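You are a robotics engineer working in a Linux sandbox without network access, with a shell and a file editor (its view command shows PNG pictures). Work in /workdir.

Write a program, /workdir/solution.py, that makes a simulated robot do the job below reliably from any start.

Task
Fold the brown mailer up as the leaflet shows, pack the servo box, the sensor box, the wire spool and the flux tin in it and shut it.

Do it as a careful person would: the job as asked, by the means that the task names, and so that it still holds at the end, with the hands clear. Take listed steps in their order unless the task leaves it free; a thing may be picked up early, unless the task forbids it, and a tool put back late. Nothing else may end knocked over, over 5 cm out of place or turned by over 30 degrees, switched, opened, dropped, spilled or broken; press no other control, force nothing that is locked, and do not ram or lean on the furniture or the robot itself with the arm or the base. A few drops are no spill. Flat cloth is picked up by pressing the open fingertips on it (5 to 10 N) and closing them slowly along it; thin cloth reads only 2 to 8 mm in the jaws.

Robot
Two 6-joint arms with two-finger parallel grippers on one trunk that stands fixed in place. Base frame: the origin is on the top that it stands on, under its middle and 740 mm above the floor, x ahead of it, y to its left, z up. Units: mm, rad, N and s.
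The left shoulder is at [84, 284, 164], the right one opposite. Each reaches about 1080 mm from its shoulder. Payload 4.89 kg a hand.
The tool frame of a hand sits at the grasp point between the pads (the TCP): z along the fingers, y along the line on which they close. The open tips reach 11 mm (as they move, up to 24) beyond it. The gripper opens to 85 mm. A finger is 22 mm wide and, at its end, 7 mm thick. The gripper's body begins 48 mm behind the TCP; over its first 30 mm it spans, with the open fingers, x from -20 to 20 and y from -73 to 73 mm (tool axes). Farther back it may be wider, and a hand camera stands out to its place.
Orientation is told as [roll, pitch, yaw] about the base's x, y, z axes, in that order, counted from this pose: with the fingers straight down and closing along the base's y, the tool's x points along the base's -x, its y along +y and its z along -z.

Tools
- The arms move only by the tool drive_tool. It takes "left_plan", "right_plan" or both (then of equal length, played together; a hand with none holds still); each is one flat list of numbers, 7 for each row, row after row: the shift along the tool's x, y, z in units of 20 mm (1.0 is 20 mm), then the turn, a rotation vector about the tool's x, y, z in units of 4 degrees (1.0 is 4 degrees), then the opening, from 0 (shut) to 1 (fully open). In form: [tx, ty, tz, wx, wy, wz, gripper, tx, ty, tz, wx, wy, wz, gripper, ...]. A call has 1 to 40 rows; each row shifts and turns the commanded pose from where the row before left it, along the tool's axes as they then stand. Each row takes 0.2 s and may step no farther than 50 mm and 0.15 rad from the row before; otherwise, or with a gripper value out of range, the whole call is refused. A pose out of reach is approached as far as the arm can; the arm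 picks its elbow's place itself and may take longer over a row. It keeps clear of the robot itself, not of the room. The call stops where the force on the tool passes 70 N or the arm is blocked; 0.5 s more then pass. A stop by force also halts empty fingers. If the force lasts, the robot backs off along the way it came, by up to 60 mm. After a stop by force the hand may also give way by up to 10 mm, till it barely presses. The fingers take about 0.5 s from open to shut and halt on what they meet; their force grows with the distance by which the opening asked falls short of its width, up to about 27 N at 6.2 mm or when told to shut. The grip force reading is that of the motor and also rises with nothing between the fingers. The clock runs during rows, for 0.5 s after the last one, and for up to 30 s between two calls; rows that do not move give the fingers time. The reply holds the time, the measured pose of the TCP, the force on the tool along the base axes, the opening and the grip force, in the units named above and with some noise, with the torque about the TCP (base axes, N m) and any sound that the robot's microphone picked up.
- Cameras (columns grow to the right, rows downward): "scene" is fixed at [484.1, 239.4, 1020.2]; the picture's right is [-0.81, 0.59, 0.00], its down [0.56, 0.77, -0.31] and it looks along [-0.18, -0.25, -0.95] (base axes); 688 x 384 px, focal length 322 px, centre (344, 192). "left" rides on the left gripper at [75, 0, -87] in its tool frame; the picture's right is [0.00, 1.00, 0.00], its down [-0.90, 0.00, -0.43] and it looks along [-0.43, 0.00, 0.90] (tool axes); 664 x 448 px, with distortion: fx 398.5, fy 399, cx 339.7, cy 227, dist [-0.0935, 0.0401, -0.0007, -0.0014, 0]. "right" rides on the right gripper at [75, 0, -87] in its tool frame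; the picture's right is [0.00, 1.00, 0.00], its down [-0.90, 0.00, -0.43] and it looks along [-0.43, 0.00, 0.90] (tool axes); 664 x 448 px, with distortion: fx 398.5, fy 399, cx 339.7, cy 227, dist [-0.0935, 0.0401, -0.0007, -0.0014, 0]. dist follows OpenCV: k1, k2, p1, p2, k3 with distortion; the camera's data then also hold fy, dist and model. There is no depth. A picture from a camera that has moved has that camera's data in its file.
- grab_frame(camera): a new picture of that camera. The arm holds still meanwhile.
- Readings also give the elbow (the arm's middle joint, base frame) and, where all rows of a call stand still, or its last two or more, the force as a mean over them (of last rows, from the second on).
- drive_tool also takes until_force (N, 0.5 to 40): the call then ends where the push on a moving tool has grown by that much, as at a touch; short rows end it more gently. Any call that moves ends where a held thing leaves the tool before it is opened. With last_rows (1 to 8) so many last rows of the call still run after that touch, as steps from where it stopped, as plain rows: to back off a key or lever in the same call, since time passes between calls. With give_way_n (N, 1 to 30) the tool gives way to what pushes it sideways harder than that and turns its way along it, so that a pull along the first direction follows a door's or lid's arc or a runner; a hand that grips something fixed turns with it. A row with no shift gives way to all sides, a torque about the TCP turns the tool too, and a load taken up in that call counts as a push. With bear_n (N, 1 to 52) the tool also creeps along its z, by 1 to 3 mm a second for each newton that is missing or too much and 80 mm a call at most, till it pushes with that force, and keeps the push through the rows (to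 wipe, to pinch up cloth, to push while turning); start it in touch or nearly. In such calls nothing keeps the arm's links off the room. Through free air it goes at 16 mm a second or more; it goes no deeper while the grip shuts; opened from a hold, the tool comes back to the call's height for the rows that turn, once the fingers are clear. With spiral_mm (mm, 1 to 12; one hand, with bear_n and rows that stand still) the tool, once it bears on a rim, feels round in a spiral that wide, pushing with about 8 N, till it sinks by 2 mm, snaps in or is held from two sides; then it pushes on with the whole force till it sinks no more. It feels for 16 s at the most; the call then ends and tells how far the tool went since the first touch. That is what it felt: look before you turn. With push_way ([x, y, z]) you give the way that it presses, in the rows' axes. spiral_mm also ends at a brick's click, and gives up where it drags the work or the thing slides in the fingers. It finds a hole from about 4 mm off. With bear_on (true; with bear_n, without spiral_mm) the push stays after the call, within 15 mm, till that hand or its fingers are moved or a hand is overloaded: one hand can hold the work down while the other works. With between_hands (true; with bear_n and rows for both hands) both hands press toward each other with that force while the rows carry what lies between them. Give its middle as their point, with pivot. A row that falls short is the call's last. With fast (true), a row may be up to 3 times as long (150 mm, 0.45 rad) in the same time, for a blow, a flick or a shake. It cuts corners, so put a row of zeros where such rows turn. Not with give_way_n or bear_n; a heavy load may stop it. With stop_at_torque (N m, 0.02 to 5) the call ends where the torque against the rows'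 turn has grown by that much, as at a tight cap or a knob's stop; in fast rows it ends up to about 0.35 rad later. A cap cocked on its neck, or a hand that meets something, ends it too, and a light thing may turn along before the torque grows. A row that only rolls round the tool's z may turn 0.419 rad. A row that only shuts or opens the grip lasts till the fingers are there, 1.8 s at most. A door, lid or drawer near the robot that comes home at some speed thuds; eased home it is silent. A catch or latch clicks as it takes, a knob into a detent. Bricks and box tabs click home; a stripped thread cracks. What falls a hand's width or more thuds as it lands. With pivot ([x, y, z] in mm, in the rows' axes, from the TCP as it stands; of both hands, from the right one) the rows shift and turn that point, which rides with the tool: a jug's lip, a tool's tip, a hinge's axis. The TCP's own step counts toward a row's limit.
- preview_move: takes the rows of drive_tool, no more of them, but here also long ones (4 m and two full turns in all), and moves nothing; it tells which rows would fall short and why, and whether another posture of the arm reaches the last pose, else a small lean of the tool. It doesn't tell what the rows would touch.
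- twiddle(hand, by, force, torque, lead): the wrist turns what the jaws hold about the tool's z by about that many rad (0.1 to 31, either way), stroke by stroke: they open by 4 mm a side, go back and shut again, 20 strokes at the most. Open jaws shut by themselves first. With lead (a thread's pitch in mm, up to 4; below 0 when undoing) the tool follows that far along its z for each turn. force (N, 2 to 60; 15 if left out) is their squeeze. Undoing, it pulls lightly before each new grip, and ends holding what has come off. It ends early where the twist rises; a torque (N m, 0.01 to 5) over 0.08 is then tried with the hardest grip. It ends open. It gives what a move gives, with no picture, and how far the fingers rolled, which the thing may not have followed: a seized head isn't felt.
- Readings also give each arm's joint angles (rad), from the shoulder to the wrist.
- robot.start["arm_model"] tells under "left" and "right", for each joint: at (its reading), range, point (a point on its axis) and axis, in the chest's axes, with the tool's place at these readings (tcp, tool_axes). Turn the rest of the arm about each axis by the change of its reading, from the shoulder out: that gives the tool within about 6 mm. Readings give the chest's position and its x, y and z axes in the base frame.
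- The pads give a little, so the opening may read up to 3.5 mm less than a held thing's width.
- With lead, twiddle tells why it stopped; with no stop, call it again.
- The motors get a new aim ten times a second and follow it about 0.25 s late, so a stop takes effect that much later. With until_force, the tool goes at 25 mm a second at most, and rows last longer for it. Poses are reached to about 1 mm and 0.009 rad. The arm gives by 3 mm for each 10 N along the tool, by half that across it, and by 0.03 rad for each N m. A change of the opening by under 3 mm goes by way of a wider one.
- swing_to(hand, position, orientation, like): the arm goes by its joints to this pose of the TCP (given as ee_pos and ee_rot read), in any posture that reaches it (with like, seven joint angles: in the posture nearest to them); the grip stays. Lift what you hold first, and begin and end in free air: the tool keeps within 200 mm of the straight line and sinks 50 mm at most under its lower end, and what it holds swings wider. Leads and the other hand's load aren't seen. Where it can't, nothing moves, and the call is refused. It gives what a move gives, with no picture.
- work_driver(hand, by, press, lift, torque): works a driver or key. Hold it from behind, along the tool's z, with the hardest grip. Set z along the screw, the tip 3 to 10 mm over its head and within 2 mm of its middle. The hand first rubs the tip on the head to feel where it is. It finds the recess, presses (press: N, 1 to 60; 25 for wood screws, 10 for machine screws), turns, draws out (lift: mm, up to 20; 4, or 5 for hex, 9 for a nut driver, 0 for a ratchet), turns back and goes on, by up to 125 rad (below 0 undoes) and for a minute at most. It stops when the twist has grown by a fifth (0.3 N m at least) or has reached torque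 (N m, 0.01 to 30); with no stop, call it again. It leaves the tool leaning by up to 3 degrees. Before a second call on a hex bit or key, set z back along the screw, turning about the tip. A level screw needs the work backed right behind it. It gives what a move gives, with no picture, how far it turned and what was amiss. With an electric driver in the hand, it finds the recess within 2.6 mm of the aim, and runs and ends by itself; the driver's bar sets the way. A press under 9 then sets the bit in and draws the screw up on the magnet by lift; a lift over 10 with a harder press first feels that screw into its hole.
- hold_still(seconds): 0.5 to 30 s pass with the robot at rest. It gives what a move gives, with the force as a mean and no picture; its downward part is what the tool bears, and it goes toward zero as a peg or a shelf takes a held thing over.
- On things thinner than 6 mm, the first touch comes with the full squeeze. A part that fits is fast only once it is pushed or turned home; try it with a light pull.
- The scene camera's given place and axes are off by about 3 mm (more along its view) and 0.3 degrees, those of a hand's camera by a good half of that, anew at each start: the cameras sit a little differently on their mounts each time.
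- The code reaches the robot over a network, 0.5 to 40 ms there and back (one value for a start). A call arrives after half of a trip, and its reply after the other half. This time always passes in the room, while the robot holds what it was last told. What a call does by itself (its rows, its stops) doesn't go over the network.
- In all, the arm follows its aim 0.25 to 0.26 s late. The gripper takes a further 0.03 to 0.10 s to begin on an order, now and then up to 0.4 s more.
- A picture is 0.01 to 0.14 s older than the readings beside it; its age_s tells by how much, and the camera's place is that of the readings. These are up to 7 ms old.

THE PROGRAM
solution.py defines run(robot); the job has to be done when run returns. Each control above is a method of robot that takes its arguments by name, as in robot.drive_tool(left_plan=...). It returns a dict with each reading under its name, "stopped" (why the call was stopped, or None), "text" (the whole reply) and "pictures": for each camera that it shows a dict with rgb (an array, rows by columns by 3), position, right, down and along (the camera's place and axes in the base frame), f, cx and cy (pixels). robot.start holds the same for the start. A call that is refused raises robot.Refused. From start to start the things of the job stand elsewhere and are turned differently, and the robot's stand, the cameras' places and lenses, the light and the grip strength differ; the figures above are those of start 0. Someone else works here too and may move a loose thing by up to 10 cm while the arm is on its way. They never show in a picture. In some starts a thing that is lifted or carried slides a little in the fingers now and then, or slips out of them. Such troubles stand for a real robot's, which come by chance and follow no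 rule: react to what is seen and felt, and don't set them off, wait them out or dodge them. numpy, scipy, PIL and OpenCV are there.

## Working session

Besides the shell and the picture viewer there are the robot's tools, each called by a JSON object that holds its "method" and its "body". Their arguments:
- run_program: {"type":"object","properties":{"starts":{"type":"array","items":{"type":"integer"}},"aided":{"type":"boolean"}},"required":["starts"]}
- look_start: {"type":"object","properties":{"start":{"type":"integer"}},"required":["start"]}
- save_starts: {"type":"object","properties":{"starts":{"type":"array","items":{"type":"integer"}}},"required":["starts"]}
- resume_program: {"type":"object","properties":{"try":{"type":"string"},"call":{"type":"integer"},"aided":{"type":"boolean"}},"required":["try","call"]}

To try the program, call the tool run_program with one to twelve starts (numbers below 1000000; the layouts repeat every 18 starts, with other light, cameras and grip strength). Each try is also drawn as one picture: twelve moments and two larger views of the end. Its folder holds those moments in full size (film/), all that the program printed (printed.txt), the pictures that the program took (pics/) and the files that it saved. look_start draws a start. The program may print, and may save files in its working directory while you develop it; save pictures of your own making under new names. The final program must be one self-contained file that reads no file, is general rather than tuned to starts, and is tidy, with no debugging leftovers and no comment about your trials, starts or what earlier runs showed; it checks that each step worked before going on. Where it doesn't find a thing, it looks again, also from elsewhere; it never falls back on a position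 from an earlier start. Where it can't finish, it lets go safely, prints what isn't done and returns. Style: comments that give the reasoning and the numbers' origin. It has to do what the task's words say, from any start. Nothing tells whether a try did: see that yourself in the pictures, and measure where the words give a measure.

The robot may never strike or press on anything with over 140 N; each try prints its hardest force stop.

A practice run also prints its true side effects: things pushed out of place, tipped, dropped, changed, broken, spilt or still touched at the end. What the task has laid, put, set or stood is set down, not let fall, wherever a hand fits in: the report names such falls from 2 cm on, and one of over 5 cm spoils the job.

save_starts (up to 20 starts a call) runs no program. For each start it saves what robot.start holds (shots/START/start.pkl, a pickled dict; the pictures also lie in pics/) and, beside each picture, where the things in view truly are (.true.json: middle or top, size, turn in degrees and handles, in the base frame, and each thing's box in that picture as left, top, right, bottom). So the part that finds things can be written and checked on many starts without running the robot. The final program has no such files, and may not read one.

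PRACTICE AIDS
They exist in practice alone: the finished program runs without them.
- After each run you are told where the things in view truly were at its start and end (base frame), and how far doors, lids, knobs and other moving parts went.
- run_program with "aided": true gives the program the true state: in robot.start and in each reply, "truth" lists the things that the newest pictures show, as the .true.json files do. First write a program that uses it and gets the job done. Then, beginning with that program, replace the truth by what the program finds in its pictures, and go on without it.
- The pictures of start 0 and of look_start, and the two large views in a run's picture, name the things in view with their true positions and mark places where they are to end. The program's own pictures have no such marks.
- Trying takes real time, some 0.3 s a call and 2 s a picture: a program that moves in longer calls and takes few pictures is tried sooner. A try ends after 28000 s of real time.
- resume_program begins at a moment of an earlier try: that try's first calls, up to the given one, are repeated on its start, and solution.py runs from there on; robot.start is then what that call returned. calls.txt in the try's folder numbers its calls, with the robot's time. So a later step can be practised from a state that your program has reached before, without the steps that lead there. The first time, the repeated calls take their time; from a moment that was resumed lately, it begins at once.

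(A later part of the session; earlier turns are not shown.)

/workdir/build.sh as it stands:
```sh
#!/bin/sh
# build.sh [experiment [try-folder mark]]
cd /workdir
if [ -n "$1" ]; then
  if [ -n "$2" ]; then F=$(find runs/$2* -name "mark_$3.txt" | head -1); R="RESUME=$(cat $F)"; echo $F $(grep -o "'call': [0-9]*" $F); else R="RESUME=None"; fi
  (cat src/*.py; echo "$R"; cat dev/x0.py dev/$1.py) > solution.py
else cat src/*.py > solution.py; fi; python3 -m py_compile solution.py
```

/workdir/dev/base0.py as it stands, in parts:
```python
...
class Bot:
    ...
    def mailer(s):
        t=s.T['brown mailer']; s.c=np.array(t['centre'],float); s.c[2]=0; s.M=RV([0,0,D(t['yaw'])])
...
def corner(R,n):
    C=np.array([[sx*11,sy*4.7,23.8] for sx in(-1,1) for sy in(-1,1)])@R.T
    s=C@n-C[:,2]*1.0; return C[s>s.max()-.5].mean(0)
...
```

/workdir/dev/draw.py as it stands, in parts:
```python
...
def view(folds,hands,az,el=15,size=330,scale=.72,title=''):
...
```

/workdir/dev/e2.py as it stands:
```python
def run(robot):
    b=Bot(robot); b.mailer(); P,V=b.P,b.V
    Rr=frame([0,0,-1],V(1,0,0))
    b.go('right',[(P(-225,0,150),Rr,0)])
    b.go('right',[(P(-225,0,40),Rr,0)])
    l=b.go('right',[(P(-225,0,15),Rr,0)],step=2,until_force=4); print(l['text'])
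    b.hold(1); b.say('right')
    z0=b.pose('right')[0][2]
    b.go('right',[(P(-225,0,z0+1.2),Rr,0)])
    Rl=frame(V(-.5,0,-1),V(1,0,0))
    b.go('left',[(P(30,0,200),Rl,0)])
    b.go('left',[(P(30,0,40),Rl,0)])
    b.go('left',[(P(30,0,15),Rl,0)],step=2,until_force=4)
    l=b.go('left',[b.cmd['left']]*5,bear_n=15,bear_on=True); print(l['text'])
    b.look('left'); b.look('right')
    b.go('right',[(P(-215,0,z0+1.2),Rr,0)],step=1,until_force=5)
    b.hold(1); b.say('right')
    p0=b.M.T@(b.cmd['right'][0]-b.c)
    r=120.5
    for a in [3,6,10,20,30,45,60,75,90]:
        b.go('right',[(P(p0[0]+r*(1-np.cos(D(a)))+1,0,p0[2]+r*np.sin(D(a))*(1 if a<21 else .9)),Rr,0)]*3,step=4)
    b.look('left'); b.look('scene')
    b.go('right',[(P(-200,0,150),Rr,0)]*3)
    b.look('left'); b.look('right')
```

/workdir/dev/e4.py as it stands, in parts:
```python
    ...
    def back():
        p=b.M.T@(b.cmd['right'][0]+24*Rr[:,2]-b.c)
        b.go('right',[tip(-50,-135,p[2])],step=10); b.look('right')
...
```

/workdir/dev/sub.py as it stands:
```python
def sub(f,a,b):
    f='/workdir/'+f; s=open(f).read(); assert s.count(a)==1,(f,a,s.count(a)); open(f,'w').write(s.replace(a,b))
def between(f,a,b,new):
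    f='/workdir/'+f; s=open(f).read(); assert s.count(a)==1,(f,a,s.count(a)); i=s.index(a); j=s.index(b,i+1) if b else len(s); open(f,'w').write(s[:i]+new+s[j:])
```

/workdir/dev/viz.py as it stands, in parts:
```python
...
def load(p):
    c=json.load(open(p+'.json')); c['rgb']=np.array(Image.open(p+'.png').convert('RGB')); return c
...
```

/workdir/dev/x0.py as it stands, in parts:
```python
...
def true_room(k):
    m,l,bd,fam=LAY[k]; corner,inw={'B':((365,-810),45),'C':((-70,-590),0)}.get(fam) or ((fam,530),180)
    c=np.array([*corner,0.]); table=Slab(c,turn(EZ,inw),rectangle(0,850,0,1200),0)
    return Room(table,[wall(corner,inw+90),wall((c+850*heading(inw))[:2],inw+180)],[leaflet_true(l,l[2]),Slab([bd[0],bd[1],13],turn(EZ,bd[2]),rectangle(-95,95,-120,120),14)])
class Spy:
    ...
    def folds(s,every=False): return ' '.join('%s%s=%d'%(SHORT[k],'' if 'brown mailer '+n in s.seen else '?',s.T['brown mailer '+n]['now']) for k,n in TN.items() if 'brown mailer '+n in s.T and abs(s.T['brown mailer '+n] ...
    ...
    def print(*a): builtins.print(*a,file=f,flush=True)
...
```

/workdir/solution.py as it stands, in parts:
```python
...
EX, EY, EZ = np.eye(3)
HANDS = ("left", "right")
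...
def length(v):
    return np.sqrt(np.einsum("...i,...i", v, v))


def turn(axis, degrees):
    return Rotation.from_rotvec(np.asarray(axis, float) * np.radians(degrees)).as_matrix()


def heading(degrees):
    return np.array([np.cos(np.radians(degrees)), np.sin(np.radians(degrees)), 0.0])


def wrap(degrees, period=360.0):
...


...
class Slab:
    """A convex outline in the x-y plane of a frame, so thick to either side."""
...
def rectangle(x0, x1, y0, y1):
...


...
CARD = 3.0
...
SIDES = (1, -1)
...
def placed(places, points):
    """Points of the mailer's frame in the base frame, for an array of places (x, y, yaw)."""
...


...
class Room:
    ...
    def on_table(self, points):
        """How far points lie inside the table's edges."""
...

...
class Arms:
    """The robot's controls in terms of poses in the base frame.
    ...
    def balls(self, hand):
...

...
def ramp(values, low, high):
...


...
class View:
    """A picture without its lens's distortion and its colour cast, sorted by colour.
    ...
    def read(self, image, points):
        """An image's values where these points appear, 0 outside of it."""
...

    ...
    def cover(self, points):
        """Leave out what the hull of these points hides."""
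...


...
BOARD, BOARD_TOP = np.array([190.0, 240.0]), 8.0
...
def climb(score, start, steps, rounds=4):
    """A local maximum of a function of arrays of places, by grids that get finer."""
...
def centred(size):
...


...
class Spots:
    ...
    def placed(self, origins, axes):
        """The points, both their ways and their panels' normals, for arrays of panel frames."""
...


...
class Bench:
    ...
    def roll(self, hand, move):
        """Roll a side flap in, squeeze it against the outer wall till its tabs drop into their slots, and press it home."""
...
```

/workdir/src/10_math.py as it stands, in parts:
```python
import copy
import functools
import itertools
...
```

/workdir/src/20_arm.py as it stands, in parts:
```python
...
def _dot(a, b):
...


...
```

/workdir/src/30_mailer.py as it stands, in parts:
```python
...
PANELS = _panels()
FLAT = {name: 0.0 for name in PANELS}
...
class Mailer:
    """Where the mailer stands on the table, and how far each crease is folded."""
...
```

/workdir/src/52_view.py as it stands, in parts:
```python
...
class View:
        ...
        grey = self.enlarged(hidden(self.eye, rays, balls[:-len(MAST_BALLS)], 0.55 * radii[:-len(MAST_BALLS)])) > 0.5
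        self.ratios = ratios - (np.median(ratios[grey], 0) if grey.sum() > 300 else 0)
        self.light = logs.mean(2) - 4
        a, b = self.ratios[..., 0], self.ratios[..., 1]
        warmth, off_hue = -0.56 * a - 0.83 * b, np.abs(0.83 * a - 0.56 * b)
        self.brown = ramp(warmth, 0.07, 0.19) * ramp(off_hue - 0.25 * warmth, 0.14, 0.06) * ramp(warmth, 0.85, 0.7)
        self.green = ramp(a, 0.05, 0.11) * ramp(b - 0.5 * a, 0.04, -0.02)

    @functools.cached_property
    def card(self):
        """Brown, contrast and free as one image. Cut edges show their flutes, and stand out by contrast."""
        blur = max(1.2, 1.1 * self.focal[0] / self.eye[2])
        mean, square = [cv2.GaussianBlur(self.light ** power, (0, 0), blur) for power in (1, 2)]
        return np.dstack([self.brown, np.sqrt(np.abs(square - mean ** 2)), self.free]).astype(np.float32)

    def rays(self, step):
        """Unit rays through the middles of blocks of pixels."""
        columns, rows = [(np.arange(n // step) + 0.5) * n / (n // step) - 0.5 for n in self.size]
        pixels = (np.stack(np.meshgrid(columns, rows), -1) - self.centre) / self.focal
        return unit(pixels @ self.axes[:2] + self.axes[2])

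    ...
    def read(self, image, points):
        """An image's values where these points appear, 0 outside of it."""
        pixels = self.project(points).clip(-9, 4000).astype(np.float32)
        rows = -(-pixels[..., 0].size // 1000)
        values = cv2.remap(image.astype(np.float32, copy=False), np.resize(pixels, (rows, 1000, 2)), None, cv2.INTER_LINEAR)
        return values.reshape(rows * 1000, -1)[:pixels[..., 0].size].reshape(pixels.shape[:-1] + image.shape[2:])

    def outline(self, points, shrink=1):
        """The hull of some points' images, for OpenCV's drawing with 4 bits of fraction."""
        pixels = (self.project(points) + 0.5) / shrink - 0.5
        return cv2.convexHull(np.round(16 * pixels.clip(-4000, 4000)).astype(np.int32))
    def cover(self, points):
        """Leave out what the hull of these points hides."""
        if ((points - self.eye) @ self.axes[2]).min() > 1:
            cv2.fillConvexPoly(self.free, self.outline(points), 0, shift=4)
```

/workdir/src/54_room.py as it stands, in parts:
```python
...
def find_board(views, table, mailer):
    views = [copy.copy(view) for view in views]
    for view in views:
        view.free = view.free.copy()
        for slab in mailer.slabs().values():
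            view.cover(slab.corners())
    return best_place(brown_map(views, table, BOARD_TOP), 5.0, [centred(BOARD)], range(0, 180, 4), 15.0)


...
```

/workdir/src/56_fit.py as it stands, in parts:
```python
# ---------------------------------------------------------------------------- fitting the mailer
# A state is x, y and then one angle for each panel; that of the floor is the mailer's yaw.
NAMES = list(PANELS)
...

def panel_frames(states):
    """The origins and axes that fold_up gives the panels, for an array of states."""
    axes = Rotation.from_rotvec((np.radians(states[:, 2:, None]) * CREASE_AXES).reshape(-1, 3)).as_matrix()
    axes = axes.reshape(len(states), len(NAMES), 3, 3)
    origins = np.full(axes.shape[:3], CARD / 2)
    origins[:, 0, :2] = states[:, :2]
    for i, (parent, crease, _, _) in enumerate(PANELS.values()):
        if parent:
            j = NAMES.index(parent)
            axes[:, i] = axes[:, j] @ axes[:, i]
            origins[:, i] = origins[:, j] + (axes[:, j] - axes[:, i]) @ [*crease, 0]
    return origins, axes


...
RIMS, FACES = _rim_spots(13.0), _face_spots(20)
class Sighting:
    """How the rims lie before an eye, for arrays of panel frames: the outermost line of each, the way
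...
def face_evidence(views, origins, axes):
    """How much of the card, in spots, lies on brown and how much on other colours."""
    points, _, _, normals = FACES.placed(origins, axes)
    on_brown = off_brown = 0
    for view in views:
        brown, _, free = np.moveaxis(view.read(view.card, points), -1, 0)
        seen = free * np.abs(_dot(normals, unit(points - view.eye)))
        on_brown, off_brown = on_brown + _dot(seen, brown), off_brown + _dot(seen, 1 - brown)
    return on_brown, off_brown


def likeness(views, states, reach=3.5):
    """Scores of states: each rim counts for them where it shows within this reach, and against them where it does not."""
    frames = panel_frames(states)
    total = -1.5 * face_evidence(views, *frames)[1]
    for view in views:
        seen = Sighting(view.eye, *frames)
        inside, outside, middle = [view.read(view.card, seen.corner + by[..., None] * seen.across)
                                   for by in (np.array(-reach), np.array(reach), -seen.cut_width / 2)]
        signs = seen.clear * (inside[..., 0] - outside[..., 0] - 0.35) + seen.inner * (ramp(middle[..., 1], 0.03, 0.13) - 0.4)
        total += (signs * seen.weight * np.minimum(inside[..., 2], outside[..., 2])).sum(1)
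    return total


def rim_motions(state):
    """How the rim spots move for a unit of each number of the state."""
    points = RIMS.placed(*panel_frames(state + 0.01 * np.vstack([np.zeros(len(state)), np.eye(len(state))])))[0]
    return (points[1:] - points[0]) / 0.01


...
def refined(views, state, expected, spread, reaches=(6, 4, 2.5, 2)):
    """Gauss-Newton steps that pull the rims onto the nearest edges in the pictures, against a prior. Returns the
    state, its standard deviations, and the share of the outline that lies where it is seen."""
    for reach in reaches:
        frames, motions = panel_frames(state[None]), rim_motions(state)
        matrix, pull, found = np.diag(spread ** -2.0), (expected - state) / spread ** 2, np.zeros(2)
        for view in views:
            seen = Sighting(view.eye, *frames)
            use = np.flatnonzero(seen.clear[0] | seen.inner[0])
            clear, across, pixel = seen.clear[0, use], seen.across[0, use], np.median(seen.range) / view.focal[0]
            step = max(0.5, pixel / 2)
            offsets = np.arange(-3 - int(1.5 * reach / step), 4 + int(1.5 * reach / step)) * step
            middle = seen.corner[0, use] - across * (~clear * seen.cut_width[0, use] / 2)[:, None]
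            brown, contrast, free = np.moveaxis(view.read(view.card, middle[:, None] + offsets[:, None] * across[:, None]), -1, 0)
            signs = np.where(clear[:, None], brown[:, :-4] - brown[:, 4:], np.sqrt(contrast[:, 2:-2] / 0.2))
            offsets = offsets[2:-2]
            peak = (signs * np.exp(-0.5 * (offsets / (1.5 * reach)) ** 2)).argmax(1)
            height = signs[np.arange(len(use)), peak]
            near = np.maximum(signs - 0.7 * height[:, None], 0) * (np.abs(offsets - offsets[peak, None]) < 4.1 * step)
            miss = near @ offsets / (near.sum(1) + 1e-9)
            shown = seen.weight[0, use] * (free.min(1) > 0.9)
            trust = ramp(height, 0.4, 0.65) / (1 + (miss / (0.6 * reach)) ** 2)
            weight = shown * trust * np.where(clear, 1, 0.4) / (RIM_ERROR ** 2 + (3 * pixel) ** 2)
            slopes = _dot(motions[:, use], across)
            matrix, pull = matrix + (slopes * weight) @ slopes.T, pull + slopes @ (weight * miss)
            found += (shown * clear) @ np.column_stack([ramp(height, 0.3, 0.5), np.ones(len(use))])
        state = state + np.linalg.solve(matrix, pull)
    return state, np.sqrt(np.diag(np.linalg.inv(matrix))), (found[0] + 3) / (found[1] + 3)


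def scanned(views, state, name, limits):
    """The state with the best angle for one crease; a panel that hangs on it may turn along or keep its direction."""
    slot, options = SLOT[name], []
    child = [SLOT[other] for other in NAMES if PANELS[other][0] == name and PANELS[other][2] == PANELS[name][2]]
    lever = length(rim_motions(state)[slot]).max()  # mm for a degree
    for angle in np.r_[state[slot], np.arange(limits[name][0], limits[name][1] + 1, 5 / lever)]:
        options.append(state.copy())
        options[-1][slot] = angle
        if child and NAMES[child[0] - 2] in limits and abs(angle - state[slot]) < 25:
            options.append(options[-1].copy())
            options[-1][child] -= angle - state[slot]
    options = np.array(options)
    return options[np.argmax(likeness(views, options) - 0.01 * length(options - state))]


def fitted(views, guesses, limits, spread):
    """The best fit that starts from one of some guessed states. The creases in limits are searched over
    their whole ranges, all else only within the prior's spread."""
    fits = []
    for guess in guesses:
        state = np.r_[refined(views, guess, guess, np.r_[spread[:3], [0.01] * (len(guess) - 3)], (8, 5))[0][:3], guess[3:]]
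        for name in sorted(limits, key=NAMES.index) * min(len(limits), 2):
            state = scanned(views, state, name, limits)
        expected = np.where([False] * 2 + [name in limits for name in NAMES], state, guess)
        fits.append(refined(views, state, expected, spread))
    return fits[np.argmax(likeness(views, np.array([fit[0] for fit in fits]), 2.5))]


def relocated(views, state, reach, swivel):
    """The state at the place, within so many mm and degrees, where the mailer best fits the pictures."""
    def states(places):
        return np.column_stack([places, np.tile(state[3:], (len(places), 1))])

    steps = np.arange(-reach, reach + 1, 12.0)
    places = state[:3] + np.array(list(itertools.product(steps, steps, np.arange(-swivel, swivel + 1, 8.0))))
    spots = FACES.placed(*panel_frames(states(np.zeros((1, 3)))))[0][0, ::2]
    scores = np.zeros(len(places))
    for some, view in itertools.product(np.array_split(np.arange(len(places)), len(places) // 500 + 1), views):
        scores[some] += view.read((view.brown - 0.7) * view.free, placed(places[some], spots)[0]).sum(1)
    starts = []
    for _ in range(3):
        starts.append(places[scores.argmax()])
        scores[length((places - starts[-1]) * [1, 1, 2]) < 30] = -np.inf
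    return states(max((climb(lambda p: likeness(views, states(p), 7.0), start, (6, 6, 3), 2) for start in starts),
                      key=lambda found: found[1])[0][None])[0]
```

```bash
cd /workdir && cat dev/e9.py; grep -n "bear_n" dev/base0.py dev/e2.py; grep -l "bear_n" runs/0*/calls.txt | head; ls runs/041*; tail -5 runs/041*/calls.txt; python3 - <<'E'
import pickle
st=pickle.load(open('/workdir/shots/2/start.pkl','rb')); print([k for k in st]); print(st['text'][:1500])
E
```

```text
def run(robot):
    b=Bot(robot); b.mailer(); P,V=b.P,b.V
    Rr=frame([0,0,-1],V(1,0,0))
    b.go('right',[(P(0,0,300),Rr,1)]); b.look('right')
    b.go('right',[(P(0,0,25),Rr,1)]*2)
    for dz,step in ((3,2),(3,20),(7,2),(7,20)):
        b.go('right',[(P(0,0,14-dz),Rr,1)]*3,step=4)
        b.go('right',[(P(0,30,14-dz),Rr,1)],step=step)
        b.go('right',[(P(0,0,14-dz),Rr,1)],step=step)
    b.go('right',[(P(0,0,100),Rr,1)]);b.go('right',[(P(-150,0,100),Rr,0)]); b.look('right'); b.mailer()
    Rl=frame(V(-.4,0,-1),V(0,1,0)*-1)
    b.go('left',[(P(50,0,200),Rl,1)])
    b.go('left',[(P(50,0,30),Rl,1)]*2)
    b.go('left',[(P(50,0,5),Rl,1)],step=2,until_force=4)
    l=b.go('left',[b.cmd['left']]*8,bear_n=30,bear_on=True)
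    b.look('right')
    for u,v,w0 in ((-200,0,3),(-200,90,0)):
        b.go('right',[(P(u,v,34),Rr,0)]*3)
        b.go('right',[(P(u,v,23.8+w0-1.5),Rr,0)]*3,step=3)
        for st in (1,1,5,5,-1,-1,-5,-5):
            u+=np.sign(st)*10
            b.go('right',[(P(u,v,23.8+w0-1.5),Rr,0)],step=abs(st))
        b.go('right',[(P(u,v,40),Rr,0)])
dev/base0.py:72:    b.go(h,[b.cmd[h]]*6,bear_n=n,bear_on=True)
dev/e2.py:14:    l=b.go('left',[b.cmd['left']]*5,bear_n=15,bear_on=True); print(l['text'])
calls.txt
film
film.png
log.txt
mark_fin.txt
mark_home.txt
mark_shut.txt
mark_tuck.txt
mark_wing-1.txt
mark_wing1.txt
pics
printed.txt
solution.py
467 982.6 s hold_still
468 982.6 s grab_frame
469 982.6 s grab_frame
470 982.6 s grab_frame
471 983.4 s drive_tool
['stopped', 'text', 'time', 'left_ee_pos', 'left_ee_rot', 'left_force', 'left_torque', 'left_gripper_width', 'left_grip_force', 'left_joint angles', 'left_elbow', 'right_ee_pos', 'right_ee_rot', 'right_force', 'right_torque', 'right_gripper_width', 'right_grip_force', 'right_joint angles', 'right_elbow', 'chest position', 'chest axes', 'pictures', 'arm_model']
time: 0.0
left_ee_pos: [337.1, 334.1, 287.9]
left_ee_rot: [0.0, 0.0, 0.0]
left_force: [-0.2, -0.3, 0.1]
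left_torque: [-0.03, -0.01, -0.02]
left_gripper_width: 85.2
left_grip_force: 0.0
left_joint angles: [-0.18, -0.585, 0.0, 2.126, 1.541, 1.571, -0.18]
left_elbow: [-167.7, 369.8, 516.1]
right_ee_pos: [557.2, -64.3, 293.1]
right_ee_rot: [0.002, 0.0, 0.0]
right_force: [0.6, 0.5, -0.1]
right_torque: [-0.02, 0.0, 0.01]
right_gripper_width: 85.1
right_grip_force: 0.1
right_joint angles: [0.4, 0.253, 0.0, 1.421, 1.676, 1.569, 0.4]
right_elbow: [154.5, -370.7, 578.1]
chest position: [-0.1, 0.0, 163.9]
chest axes: [[1.0, -0.0002, 0.0], [0.0002, 1.0, 0.0], [0.0, 0.0, 1.0]]
```

```bash
cd /workdir && cat > src/58_things.py <<'E'

# ---------------------------------------------------------------------------- the things to pack
def ring(radius, z, count=20):
    return np.array([radius * heading(angle) + z * EZ for angle in np.arange(count) * 360 / count])


def frame(half_x, half_y, z):
    corners = np.array(rectangle(-half_x, half_x, -half_y, half_y))
    points = np.linspace(corners, np.roll(corners, -1, 0), 6, endpoint=False).reshape(-1, 2)
    return np.column_stack([points, np.full(len(points), z)])


class Thing:
    """A small box or a round thing, known by its colour: a hue and a least saturation in the plane of a
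    View's two ratios. Its marks are rings of points that have to show that colour, or must not."""

    def __init__(self, name, size, hue, saturation, spot, coloured=None):
        self.name, self.size, self.hue, self.saturation, self.spot = name, np.array(size, float), hue, saturation, spot
        self.round, self.width, self.height = coloured is not None, size[0], size[2]
        self.place, self.foot, self.packed = None, BOARD_TOP, False
        if self.round:  # only a ring of the top, between two radii, has the colour
            inner, outer = coloured
            marks = [(ring(outer - 1.5, self.height), 1), (ring(outer + 1.5, self.height), -1)]
            marks += [(ring(inner + 1.5, self.height), 1), (ring(inner - 1.5, self.height), -1)] * (inner > 0)
        else:
            marks = [(frame(*(self.size[:2] / 2 - 1.5 * sign), z), sign) for sign in SIDES for z in (0, self.height)]
        self.marks = np.vstack([points for points, _ in marks])
        self.signs = np.concatenate([np.full(len(points), sign) for points, sign in marks])

    def slab(self):
        outline = ring(self.width / 2, 0, 12)[:, :2] if self.round else centred(self.size)
        return Slab([*self.place[:2], self.foot + self.height / 2], turn(EZ, self.place[2]), outline, self.height / 2)

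    def colour(self, view, pixel):
        """Where a view has this thing's colour, with the white label of a box filled in; a pixel is so many mm."""
        a, b = view.ratios[..., 0], view.ratios[..., 1]
        off_hue = np.abs(wrap(np.degrees(np.arctan2(b, a)) - self.hue[0]))
        image = ramp(off_hue, 1.3 * self.hue[1], self.hue[1]) * ramp(np.hypot(a, b), 0.8 * self.saturation, 1.2 * self.saturation)
        image = (image * view.free).astype(np.float32)
        return image if self.round else cv2.morphologyEx(image, cv2.MORPH_CLOSE, np.ones((int(9 / pixel) * 2 + 1,) * 2))

    def scores(self, view, image, points):
        """For arrays of marks: the share of the coloured ones that show the colour, less that of the others."""
        values, free = view.read(image, points), view.read(view.free, points)
        shares = [(values * free)[..., side].sum(-1) / np.maximum(free[..., side].sum(-1), 0.6 * side.sum())
                  for side in (self.signs > 0, self.signs < 0)]
        return shares[0] - shares[1]

    def sought(self, view, support):
        """The best (score, place, foot) in a view. support gives the height of what lies under a point, or None off the table."""
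        def on_plane(pixel, z):
            ray = (pixel - view.centre) / view.focal @ view.axes[:2] + view.axes[2]
            return view.eye + ray * (z - view.eye[2]) / min(ray[2], -0.05)

        pixel = length(on_plane(view.centre, self.height) - view.eye) / view.focal[0]
        image, best = self.colour(view, pixel), (0.0, None, None)
        _, _, sizes, middles = cv2.connectedComponentsWithStats((image > 0.5).astype(np.uint8))
        blobs = [i for i in np.argsort(-sizes[:, 4]) if i and sizes[i, 4] * pixel ** 2 > 80]
        for middle in middles[blobs[:5]]:
            foot = support(on_plane(middle, self.height + CARD))
            if foot is None:
                continue
            start = on_plane(middle, foot + self.height * (1 if self.round else 0.6))[:2]
            places = [np.r_[start, yaw] for yaw in ([0] if self.round else range(0, 180, 45))]
            for blur in (3.0, 0.8):
                soft = cv2.GaussianBlur(image, (0, 0), max(blur / pixel, 0.5))
                score, place = max((climb(lambda p: self.scores(view, soft, placed(p, self.marks)[0] + foot * EZ), place,
                                          blur * np.array([1, 1, 0 if self.round else 3]), 2)[::-1] for place in places),
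                                   key=lambda found: found[0])
                places = [place]
            best = max(best, (score, place, foot), key=lambda found: found[0])
        return best


def things_to_pack():
    """The boxes lie side by side in the middle of the floor and go in first, for the fingers need
    the room at their ends; the round things then stand there, and are held from front and back."""
    return [Thing("servo box", (52, 36, 18), (43, 28), 0.36, (0, -18)),
            Thing("sensor box", (50, 34, 17), (180, 24), 0.42, (0, 26)),
            Thing("wire spool", (38, 38, 18), (-99, 13), 0.55, (-51, 1), coloured=(13.7, 19)),
            Thing("flux tin", (39, 39, 17), (-42, 17), 0.33, (51, 1), coloured=(0, 17.7))]
E
./build.sh; cat > dev/c4.py <<'E'
import sys; sys.path[:0]=['/workdir','/workdir/dev']
from solution import *
import pickle,json,os,time
np.set_printoptions(precision=1,suppress=True,linewidth=200)
class R: pass
for s in sorted(int(x) for x in os.listdir('/workdir/shots')):
    st=pickle.load(open(f'/workdir/shots/{s}/start.pkl','rb')); r=R(); r.start=st; arms=Arms(r); room=true_room(s%18)
    B=np.vstack([np.column_stack(arms.balls(h)) for h in HANDS]); T={t['name']:t for c in st['pictures'] for t in json.load(open(f'/workdir/shots/{s}/pics/000_{c}.true.json'))['things']}
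    for c,p in st['pictures'].items():
        v=View(p,B[:,:3],B[:,3],c); v.cover(room.things[0].corners()); out=[]; t0=time.time()
        for th in things_to_pack():
            sc,pl,ft=th.sought(v,lambda p:8. if room.on_table(p)>0 else None)
            if sc>.2: t=T.get(th.name); out.append('%s %.2f %s'%(th.name[:5],sc,np.r_[pl[:2]-t['centre'][:2],0 if th.round else wrap(pl[2]-t['yaw'],180)] if t else '??'))
        if out: print(s,c,*out,'%.2f'%(time.time()-t0))
E
./build.sh x3; export OMP_NUM_THREADS=1 OPENBLAS_NUM_THREADS=1; python3 dev/c4.py
```

```text
0 scene flux  0.29 [-1.9  1.2  0. ] 0.11
0 left servo 0.32 [  6.    2.8 -89. ] senso 0.64 [-0.9 -0.9  0.8] wire  0.62 [ 0.  -1.4  0. ] 0.17
1 scene senso 0.21 [-1.2 -7.2  2.9] flux  0.27 [-0.4 -8.1  0. ] 0.16
1 right servo 0.30 [ -8.2   1.  -84.8] senso 0.31 [ 2.  -7.7 89.9] flux  0.42 [5.6 4.2 0. ] 0.20
2 scene senso 0.25 [-0.4  3.8 -6.6] flux  0.34 [0.4 5.4 0. ] 0.12
2 left senso 0.55 [-3.9 -0.2  0.3] flux  0.74 [-3.5 -0.2  0. ] 0.22
3 scene senso 0.26 [-1.3 -3.   7.9] wire  0.20 [ 5.8 -1.1  0. ] 0.16
3 right wire  0.65 [1.3 1.2 0. ] 0.12
3 left servo 0.44 [-2.9  3.5  0. ] senso 0.57 [-2.4  1.4  1. ] wire  0.51 [0.  0.3 0. ] flux  0.71 [-2.2  1.   0. ] 0.17
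5 scene wire  0.32 [-2.4  3.1  0. ] 0.15
5 left servo 0.58 [2.2 0.9 1.5] senso 0.48 [ 0.7 -0.2  0.4] wire  0.68 [2.1 0.7 0. ] flux  0.63 [ 1.3 -0.2  0. ] 0.17
6 left senso 0.59 [-0.7 -0.4  0.2] wire  0.58 [ 0.2 -0.4  0. ] flux  0.71 [-1.9  0.   0. ] 0.19
7 scene wire  0.33 [-10.5   8.7   0. ] 0.13
7 left servo 0.46 [ 3.1  1.  -0.7] 0.13
8 scene flux  0.29 [8.2 2.6 0. ] 0.11
8 right senso 0.35 [ 1.   2.  -0.3] flux  0.46 [1.2 3.1 0. ] 0.12
10 scene senso 0.24 [ 7.8  7.2 -2.4] 0.12
10 right flux  0.58 [6.4 4.8 0. ] 0.08
11 right servo 0.52 [ 1.   5.9 -0.2] flux  0.54 [0.2 3.6 0. ] 0.12
11 left servo 0.28 [ -9.3  -1.4 -85.7] 0.11
12 scene senso 0.32 [-4.   3.2 -2. ] flux  0.50 [-6.2  2.   0. ] 0.17
12 left senso 0.60 [3.8 1.  2.5] flux  0.63 [1.7 0.9 0. ] 0.13
14 right wire  0.58 [-2.3 -2.   0. ] flux  0.34 [ 3. -0.  0.] 0.13
15 scene flux  0.24 [-1.5  3.3  0. ] 0.17
15 right servo 0.25 [-2.1 -0.5  3.4] senso 0.59 [-0.3 -1.1 -0.1] wire  0.64 [ 0.5 -1.7  0. ] flux  0.67 [-0.3 -0.9  0. ] 0.18
16 scene senso 0.21 [-12.8  12.3   2.6] flux  0.22 [ 4.2 -2.2  0. ] 0.12
16 right senso 0.39 [ 0.7 -1.4 -1. ] wire  0.78 [ 1.  -2.3  0. ] flux  0.63 [-0.9 -2.5  0. ] 0.17
17 scene senso 0.22 [-3.7 -3.2 -3.9] flux  0.21 [-6.3 -1.6  0. ] 0.14
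17 left senso 0.58 [-1.4  0.8  0.9] flux  0.72 [-0.8  0.6  0. ] 0.13
18 scene flux  0.32 [-2.5  2.8  0. ] 0.14
18 left servo 0.45 [-3.7  4.7  0.1] senso 0.58 [-1.7  1.3  0.8] wire  0.67 [-0.6  0.6  0. ] 0.16
19 scene flux  0.28 [-1.9 -9.5  0. ] 0.14
19 right servo 0.36 [-15.7 -18.3   3.7] senso 0.41 [-2.2 -3.8 -1.6] flux  0.38 [-0.1 -3.   0. ] 0.16
31 scene flux  0.21 [  8.5 -12.5   0. ] 0.12
49 scene senso 0.26 [ -7.7   6.4 -17.8] 0.14
49 right wire  0.60 [-1.5 -3.8  0. ] 0.14
```

```bash
cd /workdir && python3 - <<'E'
import sys; sys.path.insert(0,'dev')
from sub import *
f='src/56_fit.py'
between(f,'# A state is x, y','def panel_frames','''# A state is x, y, one angle for each panel (that of the floor is the mailer's yaw), and for each
# camera the shift and the turn by which it sits otherwise on its mount than it is thought to.
NAMES = list(PANELS)
SLOT = {name: 2 + i for i, name in enumerate(NAMES)}
SHAPE = 2 + len(NAMES)
CAMERA_SLOTS = {camera: SHAPE + 6 * i + np.arange(6) for i, camera in enumerate(HANDS + ("scene",))}
CREASE_AXES = np.array([EZ if parent is None else (way[1], -way[0], 0) for parent, _, way, _ in PANELS.values()])
LABEL_CORNER = np.array([-220, -120])


def state_of(mailer):
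    return np.r_[mailer.place, [mailer.folds[name] for name in NAMES[1:]], np.zeros(18)]


def mailer_of(state):
    return Mailer(*state[:3], {**FLAT, **dict(zip(NAMES[1:], state[3:]))})


def spreads(place, creases, hand_cameras=0.1, special=()):
    """Standard deviations for a state. Cameras are rated against the scene camera's 3 mm and 0.3 degrees."""
    spread = np.r_[place, place, place / 2.5, np.full(SHAPE - 3, creases),
                   np.outer([hand_cameras, hand_cameras, 1], [3, 3, 3, 0.3, 0.3, 0.3]).ravel()]
    for name, value in dict(special).items():
        spread[SLOT[name]] = value
    return spread


''')
sub(f,"states[:, 2:, None]","states[:, 2:SHAPE, None]")
between(f,'def rim_motions','def scanned','''class Rims:
    """The rim spots for one state, and how they move for a unit of each of its numbers."""
    ERROR = 3.0  # mm for one spot; the errors along a rim go together, so it is set well above the scatter

    def __init__(self, state):
        origins, axes = panel_frames(state + 0.01 * np.eye(SHAPE + 1, len(state), -1))
        points = RIMS.placed(origins, axes)[0]
        self.frames, self.points, self.motions = (origins[:1], axes[:1]), points[0], (points[1:] - points[0]) / 0.01

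    def slopes(self, camera, eye, axes, across):
        """How far each spot seems to move across its rim for a unit of each number of the state."""
        slopes = np.zeros((SHAPE + 18, len(across)))
        slopes[:SHAPE] = _dot(self.motions, across)
        slopes[CAMERA_SLOTS[camera]] = -np.vstack([axes @ across.T, np.radians(axes @ np.cross(self.points - eye, across).T)])
        return slopes

    def promise(self, camera, eye, axes, shown):
        """The information that a picture from there would bring, if it showed these spots."""
        seen = Sighting(eye, *self.frames)
        slopes = self.slopes(camera, eye, axes, seen.across[0])
        return slopes * (shown * seen.weight[0] * (seen.clear[0] + 0.25 * seen.inner[0]) / self.ERROR ** 2) @ slopes.T

    def measure(self, view, reach):
        """The normal equations that pull the spots onto the nearest edges in a picture, and
        how much of the outline was found there and how much should have been."""
        seen = Sighting(view.eye, *self.frames)
        use = np.flatnonzero(seen.clear[0] | seen.inner[0])
        clear, across, pixel = seen.clear[0, use], seen.across[0, use], np.median(seen.range) / view.focal[0]
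        step = max(0.5, pixel / 2)
        offsets = np.arange(-3 - int(1.5 * reach / step), 4 + int(1.5 * reach / step)) * step
        middle = seen.corner[0, use] - across * (~clear * seen.cut_width[0, use] / 2)[:, None]
        brown, contrast, free = np.moveaxis(view.read(view.card, middle[:, None] + offsets[:, None] * across[:, None]), -1, 0)
        signs, offsets = np.where(clear[:, None], brown[:, :-4] - brown[:, 4:], np.sqrt(contrast[:, 2:-2] / 0.2)), offsets[2:-2]
        peak = (signs * np.exp(-0.5 * (offsets / (1.5 * reach)) ** 2)).argmax(1)
        height = signs[np.arange(len(use)), peak]
        near = np.maximum(signs - 0.7 * height[:, None], 0) * (np.abs(offsets - offsets[peak, None]) < 4.1 * step)
        miss = near @ offsets / (near.sum(1) + 1e-9)
        shown = seen.weight[0, use] * (free.min(1) > 0.9)
        trust = ramp(height, 0.4, 0.65) / (1 + (miss / (0.6 * reach)) ** 2)
        weight = shown * trust * np.where(clear, 1, 0.4) / (self.ERROR ** 2 + (2 * pixel) ** 2)
        slopes = self.slopes(view.camera, view.eye, view.axes, seen.across[0])[:, use]
        return (slopes * weight @ slopes.T, slopes @ (weight * miss),
                (shown * clear) @ np.column_stack([ramp(height, 0.3, 0.5), np.ones(len(use))]))


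Fit = collections.namedtuple("Fit", "state information sigma match")


def sigmas(information):
    return np.sqrt(np.diag(np.linalg.inv(information)))


def refined(views, state, expected, spread, reaches=(6, 4, 2.5, 2)):
    """Gauss-Newton steps against a prior. A fit's match is the share of its outline that the pictures bear out."""
    for reach in reaches:
        rims = Rims(state)
        matrix, pull, found = map(sum, zip(*[rims.measure(view.corrected(state[CAMERA_SLOTS[view.camera]]), reach) for view in views]))
        matrix = matrix + np.diag(spread ** -2.0)
        state = state + np.linalg.solve(matrix, pull + (expected - state) / spread ** 2)
    return Fit(state, matrix, sigmas(matrix), (found[0] + 3) / (found[1] + 3))


''')
sub(f,"length(rim_motions(state)[slot]).max()","length(Rims(state).motions[slot]).max()")
between(f,"        state = np.r_[refined(views, guess","def relocated",'''        state = guess.copy()
        state[:3] = refined(views, guess, guess, spreads(spread[0], 0.01), (8, 5)).state[:3]
        for name in sorted(limits, key=NAMES.index) * min(len(limits), 2):
            state = scanned(views, state, name, limits)
        searched = np.isin(np.arange(len(state)), [SLOT[name] for name in limits])
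        fits.append(refined(views, state, np.where(searched, state, guess), spread))
    return fits[np.argmax(likeness(views, np.array([fit.state for fit in fits]), 2.5))]


''')
sub('src/10_math.py','import copy\n','import collections\nimport copy\n')
sub('src/52_view.py','''    def rays(self, step):''','''    def corrected(self, offset):
        """This view with its camera shifted (mm) and turned (degrees), both in its own axes."""
        view = copy.copy(self)
        view.cache = self.cache
        view.eye, view.axes = self.eye + offset[:3] @ self.axes, self.axes @ turn(offset[3:] @ self.axes, 1).T
        return view

    def rays(self, step):''')
sub('src/52_view.py','''        view.cache = self.cache
''','')
between('src/52_view.py','''
    @functools.cached_property
    def card''','''
    def corrected''','''        # Cut edges show their flutes, so they stand out from the card behind them by contrast.
        mean, square = [cv2.GaussianBlur(self.light ** power, (0, 0), np.clip(1.1 * self.focal[0] / self.eye[2], 1.2, 3))
                        for power in (1, 2)]
        self.contrast = np.sqrt(np.abs(square - mean ** 2))
''')
sub('src/52_view.py','''        return values.reshape(rows * 1000, -1)[:pixels[..., 0].size].reshape(pixels.shape[:-1] + image.shape[2:])''','''        return values.reshape(rows * 1000, -1)[:pixels[..., 0].size].reshape(pixels.shape[:-1] + image.shape[2:])

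    def read_card(self, points):
        """Brown, contrast and free at these points."""
        return np.moveaxis(self.read(self.card, points), -1, 0)''')
sub('src/52_view.py','''        self.contrast = np.sqrt(np.abs(square - mean ** 2))
''','''        self.card = np.dstack([self.brown, np.sqrt(np.abs(square - mean ** 2)), self.free]).astype(np.float32)
''')
sub('src/52_view.py','''        """Leave out what the hull of these points hides."""
        if ((points - self.eye) @ self.axes[2]).min() > 1:
            cv2.fillConvexPoly(self.free, self.outline(points), 0, shift=4)''','''        """Leave out what the hull of these points hides."""
        if ((points - self.eye) @ self.axes[2]).min() > 1:
            self.free = cv2.fillConvexPoly(self.free.copy(), self.outline(points), 0, shift=4)
            self.card = np.dstack([self.card[..., :2], self.free])''')
sub('src/54_room.py','''        view.free = view.free.copy()
''','')
sub(f,"brown, _, free = np.moveaxis(view.read(view.card, points), -1, 0)","brown, _, free = view.read_card(points)")
sub(f,"np.moveaxis(view.read(view.card, middle[:, None] + offsets[:, None] * across[:, None]), -1, 0)","view.read_card(middle[:, None] + offsets[:, None] * across[:, None])")
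between(f,"        inside, outside, middle = [view.read","    return total",'''        inside, outside, middle = [view.read_card(seen.corner + by[..., None] * seen.across)
                                   for by in (np.array(-reach), np.array(reach), -seen.cut_width / 2)]
        signs = seen.clear * (inside[0] - outside[0] - 0.35) + seen.inner * (ramp(middle[1], 0.03, 0.13) - 0.4)
        total += (signs * seen.weight * np.minimum(inside[2], outside[2])).sum(1)
''')
E
cat src/52_view.py | sed -n 15,110p
```

```text
class View:
    """A picture without its lens's distortion and its colour cast, sorted by colour.

    Colours are told by two logarithmic ratios, which do not change with brightness. Against the robot's own
    grey parts, green over red and blue over green read about (0.16, -0.04) on the table and
    (-0.15, -0.22) on card; the packing board is a little richer than card."""

    def __init__(self, picture, balls, radii, camera):
        self.camera, self.eye = camera, np.array(picture["position"], float)
        self.axes = np.array([picture[name] for name in ("right", "down", "along")], float)
        self.focal = np.array([picture["f"], picture.get("fy", picture["f"])], float)
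        self.centre = np.array([picture["cx"], picture["cy"]]) - 0.5
        rgb = np.ascontiguousarray(picture["rgb"][..., :3])
        if "dist" in picture:
            lens = np.array([[self.focal[0], 0, self.centre[0]], [0, self.focal[1], self.centre[1]], [0, 0, 1]])
            rgb = cv2.undistort(rgb, lens, np.array(picture["dist"], float))
        self.size = rgb.shape[1::-1]
        balls, radii = np.vstack([balls, MAST_BALLS[:, :3]]), np.r_[radii, MAST_BALLS[:, 3]]
        rays = self.rays(4)
        self.free = 1 - self.enlarged(hidden(self.eye, rays, balls, radii + 4))
        self.free[[0, 1, -2, -1]], self.free[:, [0, 1, -2, -1]] = 0, 0
        logs = np.log(cv2.GaussianBlur(rgb.astype(np.float32), (0, 0), 0.8) + 4)
        ratios = np.diff(logs, axis=2)
        grey = self.enlarged(hidden(self.eye, rays, balls[:-len(MAST_BALLS)], 0.55 * radii[:-len(MAST_BALLS)])) > 0.5
        self.ratios = ratios - (np.median(ratios[grey], 0) if grey.sum() > 300 else 0)
        self.light = logs.mean(2) - 4
        a, b = self.ratios[..., 0], self.ratios[..., 1]
        warmth, off_hue = -0.56 * a - 0.83 * b, np.abs(0.83 * a - 0.56 * b)
        self.brown = ramp(warmth, 0.07, 0.19) * ramp(off_hue - 0.25 * warmth, 0.14, 0.06) * ramp(warmth, 0.85, 0.7)
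        self.green = ramp(a, 0.05, 0.11) * ramp(b - 0.5 * a, 0.04, -0.02)
        # Cut edges show their flutes, so they stand out from the card behind them by contrast.
        mean, square = [cv2.GaussianBlur(self.light ** power, (0, 0), np.clip(1.1 * self.focal[0] / self.eye[2], 1.2, 3))
                        for power in (1, 2)]
        self.card = np.dstack([self.brown, np.sqrt(np.abs(square - mean ** 2)), self.free]).astype(np.float32)

    def corrected(self, offset):
        """This view with its camera shifted (mm) and turned (degrees), both in its own axes."""
        view = copy.copy(self)
        view.eye, view.axes = self.eye + offset[:3] @ self.axes, self.axes @ turn(offset[3:] @ self.axes, 1).T
        return view

    def rays(self, step):
        """Unit rays through the middles of blocks of pixels."""
        columns, rows = [(np.arange(n // step) + 0.5) * n / (n // step) - 0.5 for n in self.size]
        pixels = (np.stack(np.meshgrid(columns, rows), -1) - self.centre) / self.focal
        return unit(pixels @ self.axes[:2] + self.axes[2])

    def enlarged(self, blocks):
        return cv2.resize(blocks.astype(np.float32), self.size)

    def project(self, points):
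        local = (points - self.eye) @ self.axes.T
        return local[..., :2] / np.maximum(local[..., 2:], 1e-2) * self.focal + self.centre

    def read(self, image, points):
        """An image's values where these points appear, 0 outside of it."""
        pixels = self.project(points).clip(-9, 4000).astype(np.float32)
        rows = -(-pixels[..., 0].size // 1000)
        values = cv2.remap(image.astype(np.float32, copy=False), np.resize(pixels, (rows, 1000, 2)), None, cv2.INTER_LINEAR)
        return values.reshape(rows * 1000, -1)[:pixels[..., 0].size].reshape(pixels.shape[:-1] + image.shape[2:])

    def read_card(self, points):
        """Brown, contrast and free at these points."""
        return np.moveaxis(self.read(self.card, points), -1, 0)

    def outline(self, points, shrink=1):
        """The hull of some points' images, for OpenCV's drawing with 4 bits of fraction."""
        pixels = (self.project(points) + 0.5) / shrink - 0.5
        return cv2.convexHull(np.round(16 * pixels.clip(-4000, 4000)).astype(np.int32))

    def cover(self, points):
        """Leave out what the hull of these points hides."""
        if ((points - self.eye) @ self.axes[2]).min() > 1:
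            self.free = cv2.fillConvexPoly(self.free.copy(), self.outline(points), 0, shift=4)
            self.card = np.dstack([self.card[..., :2], self.free])
```

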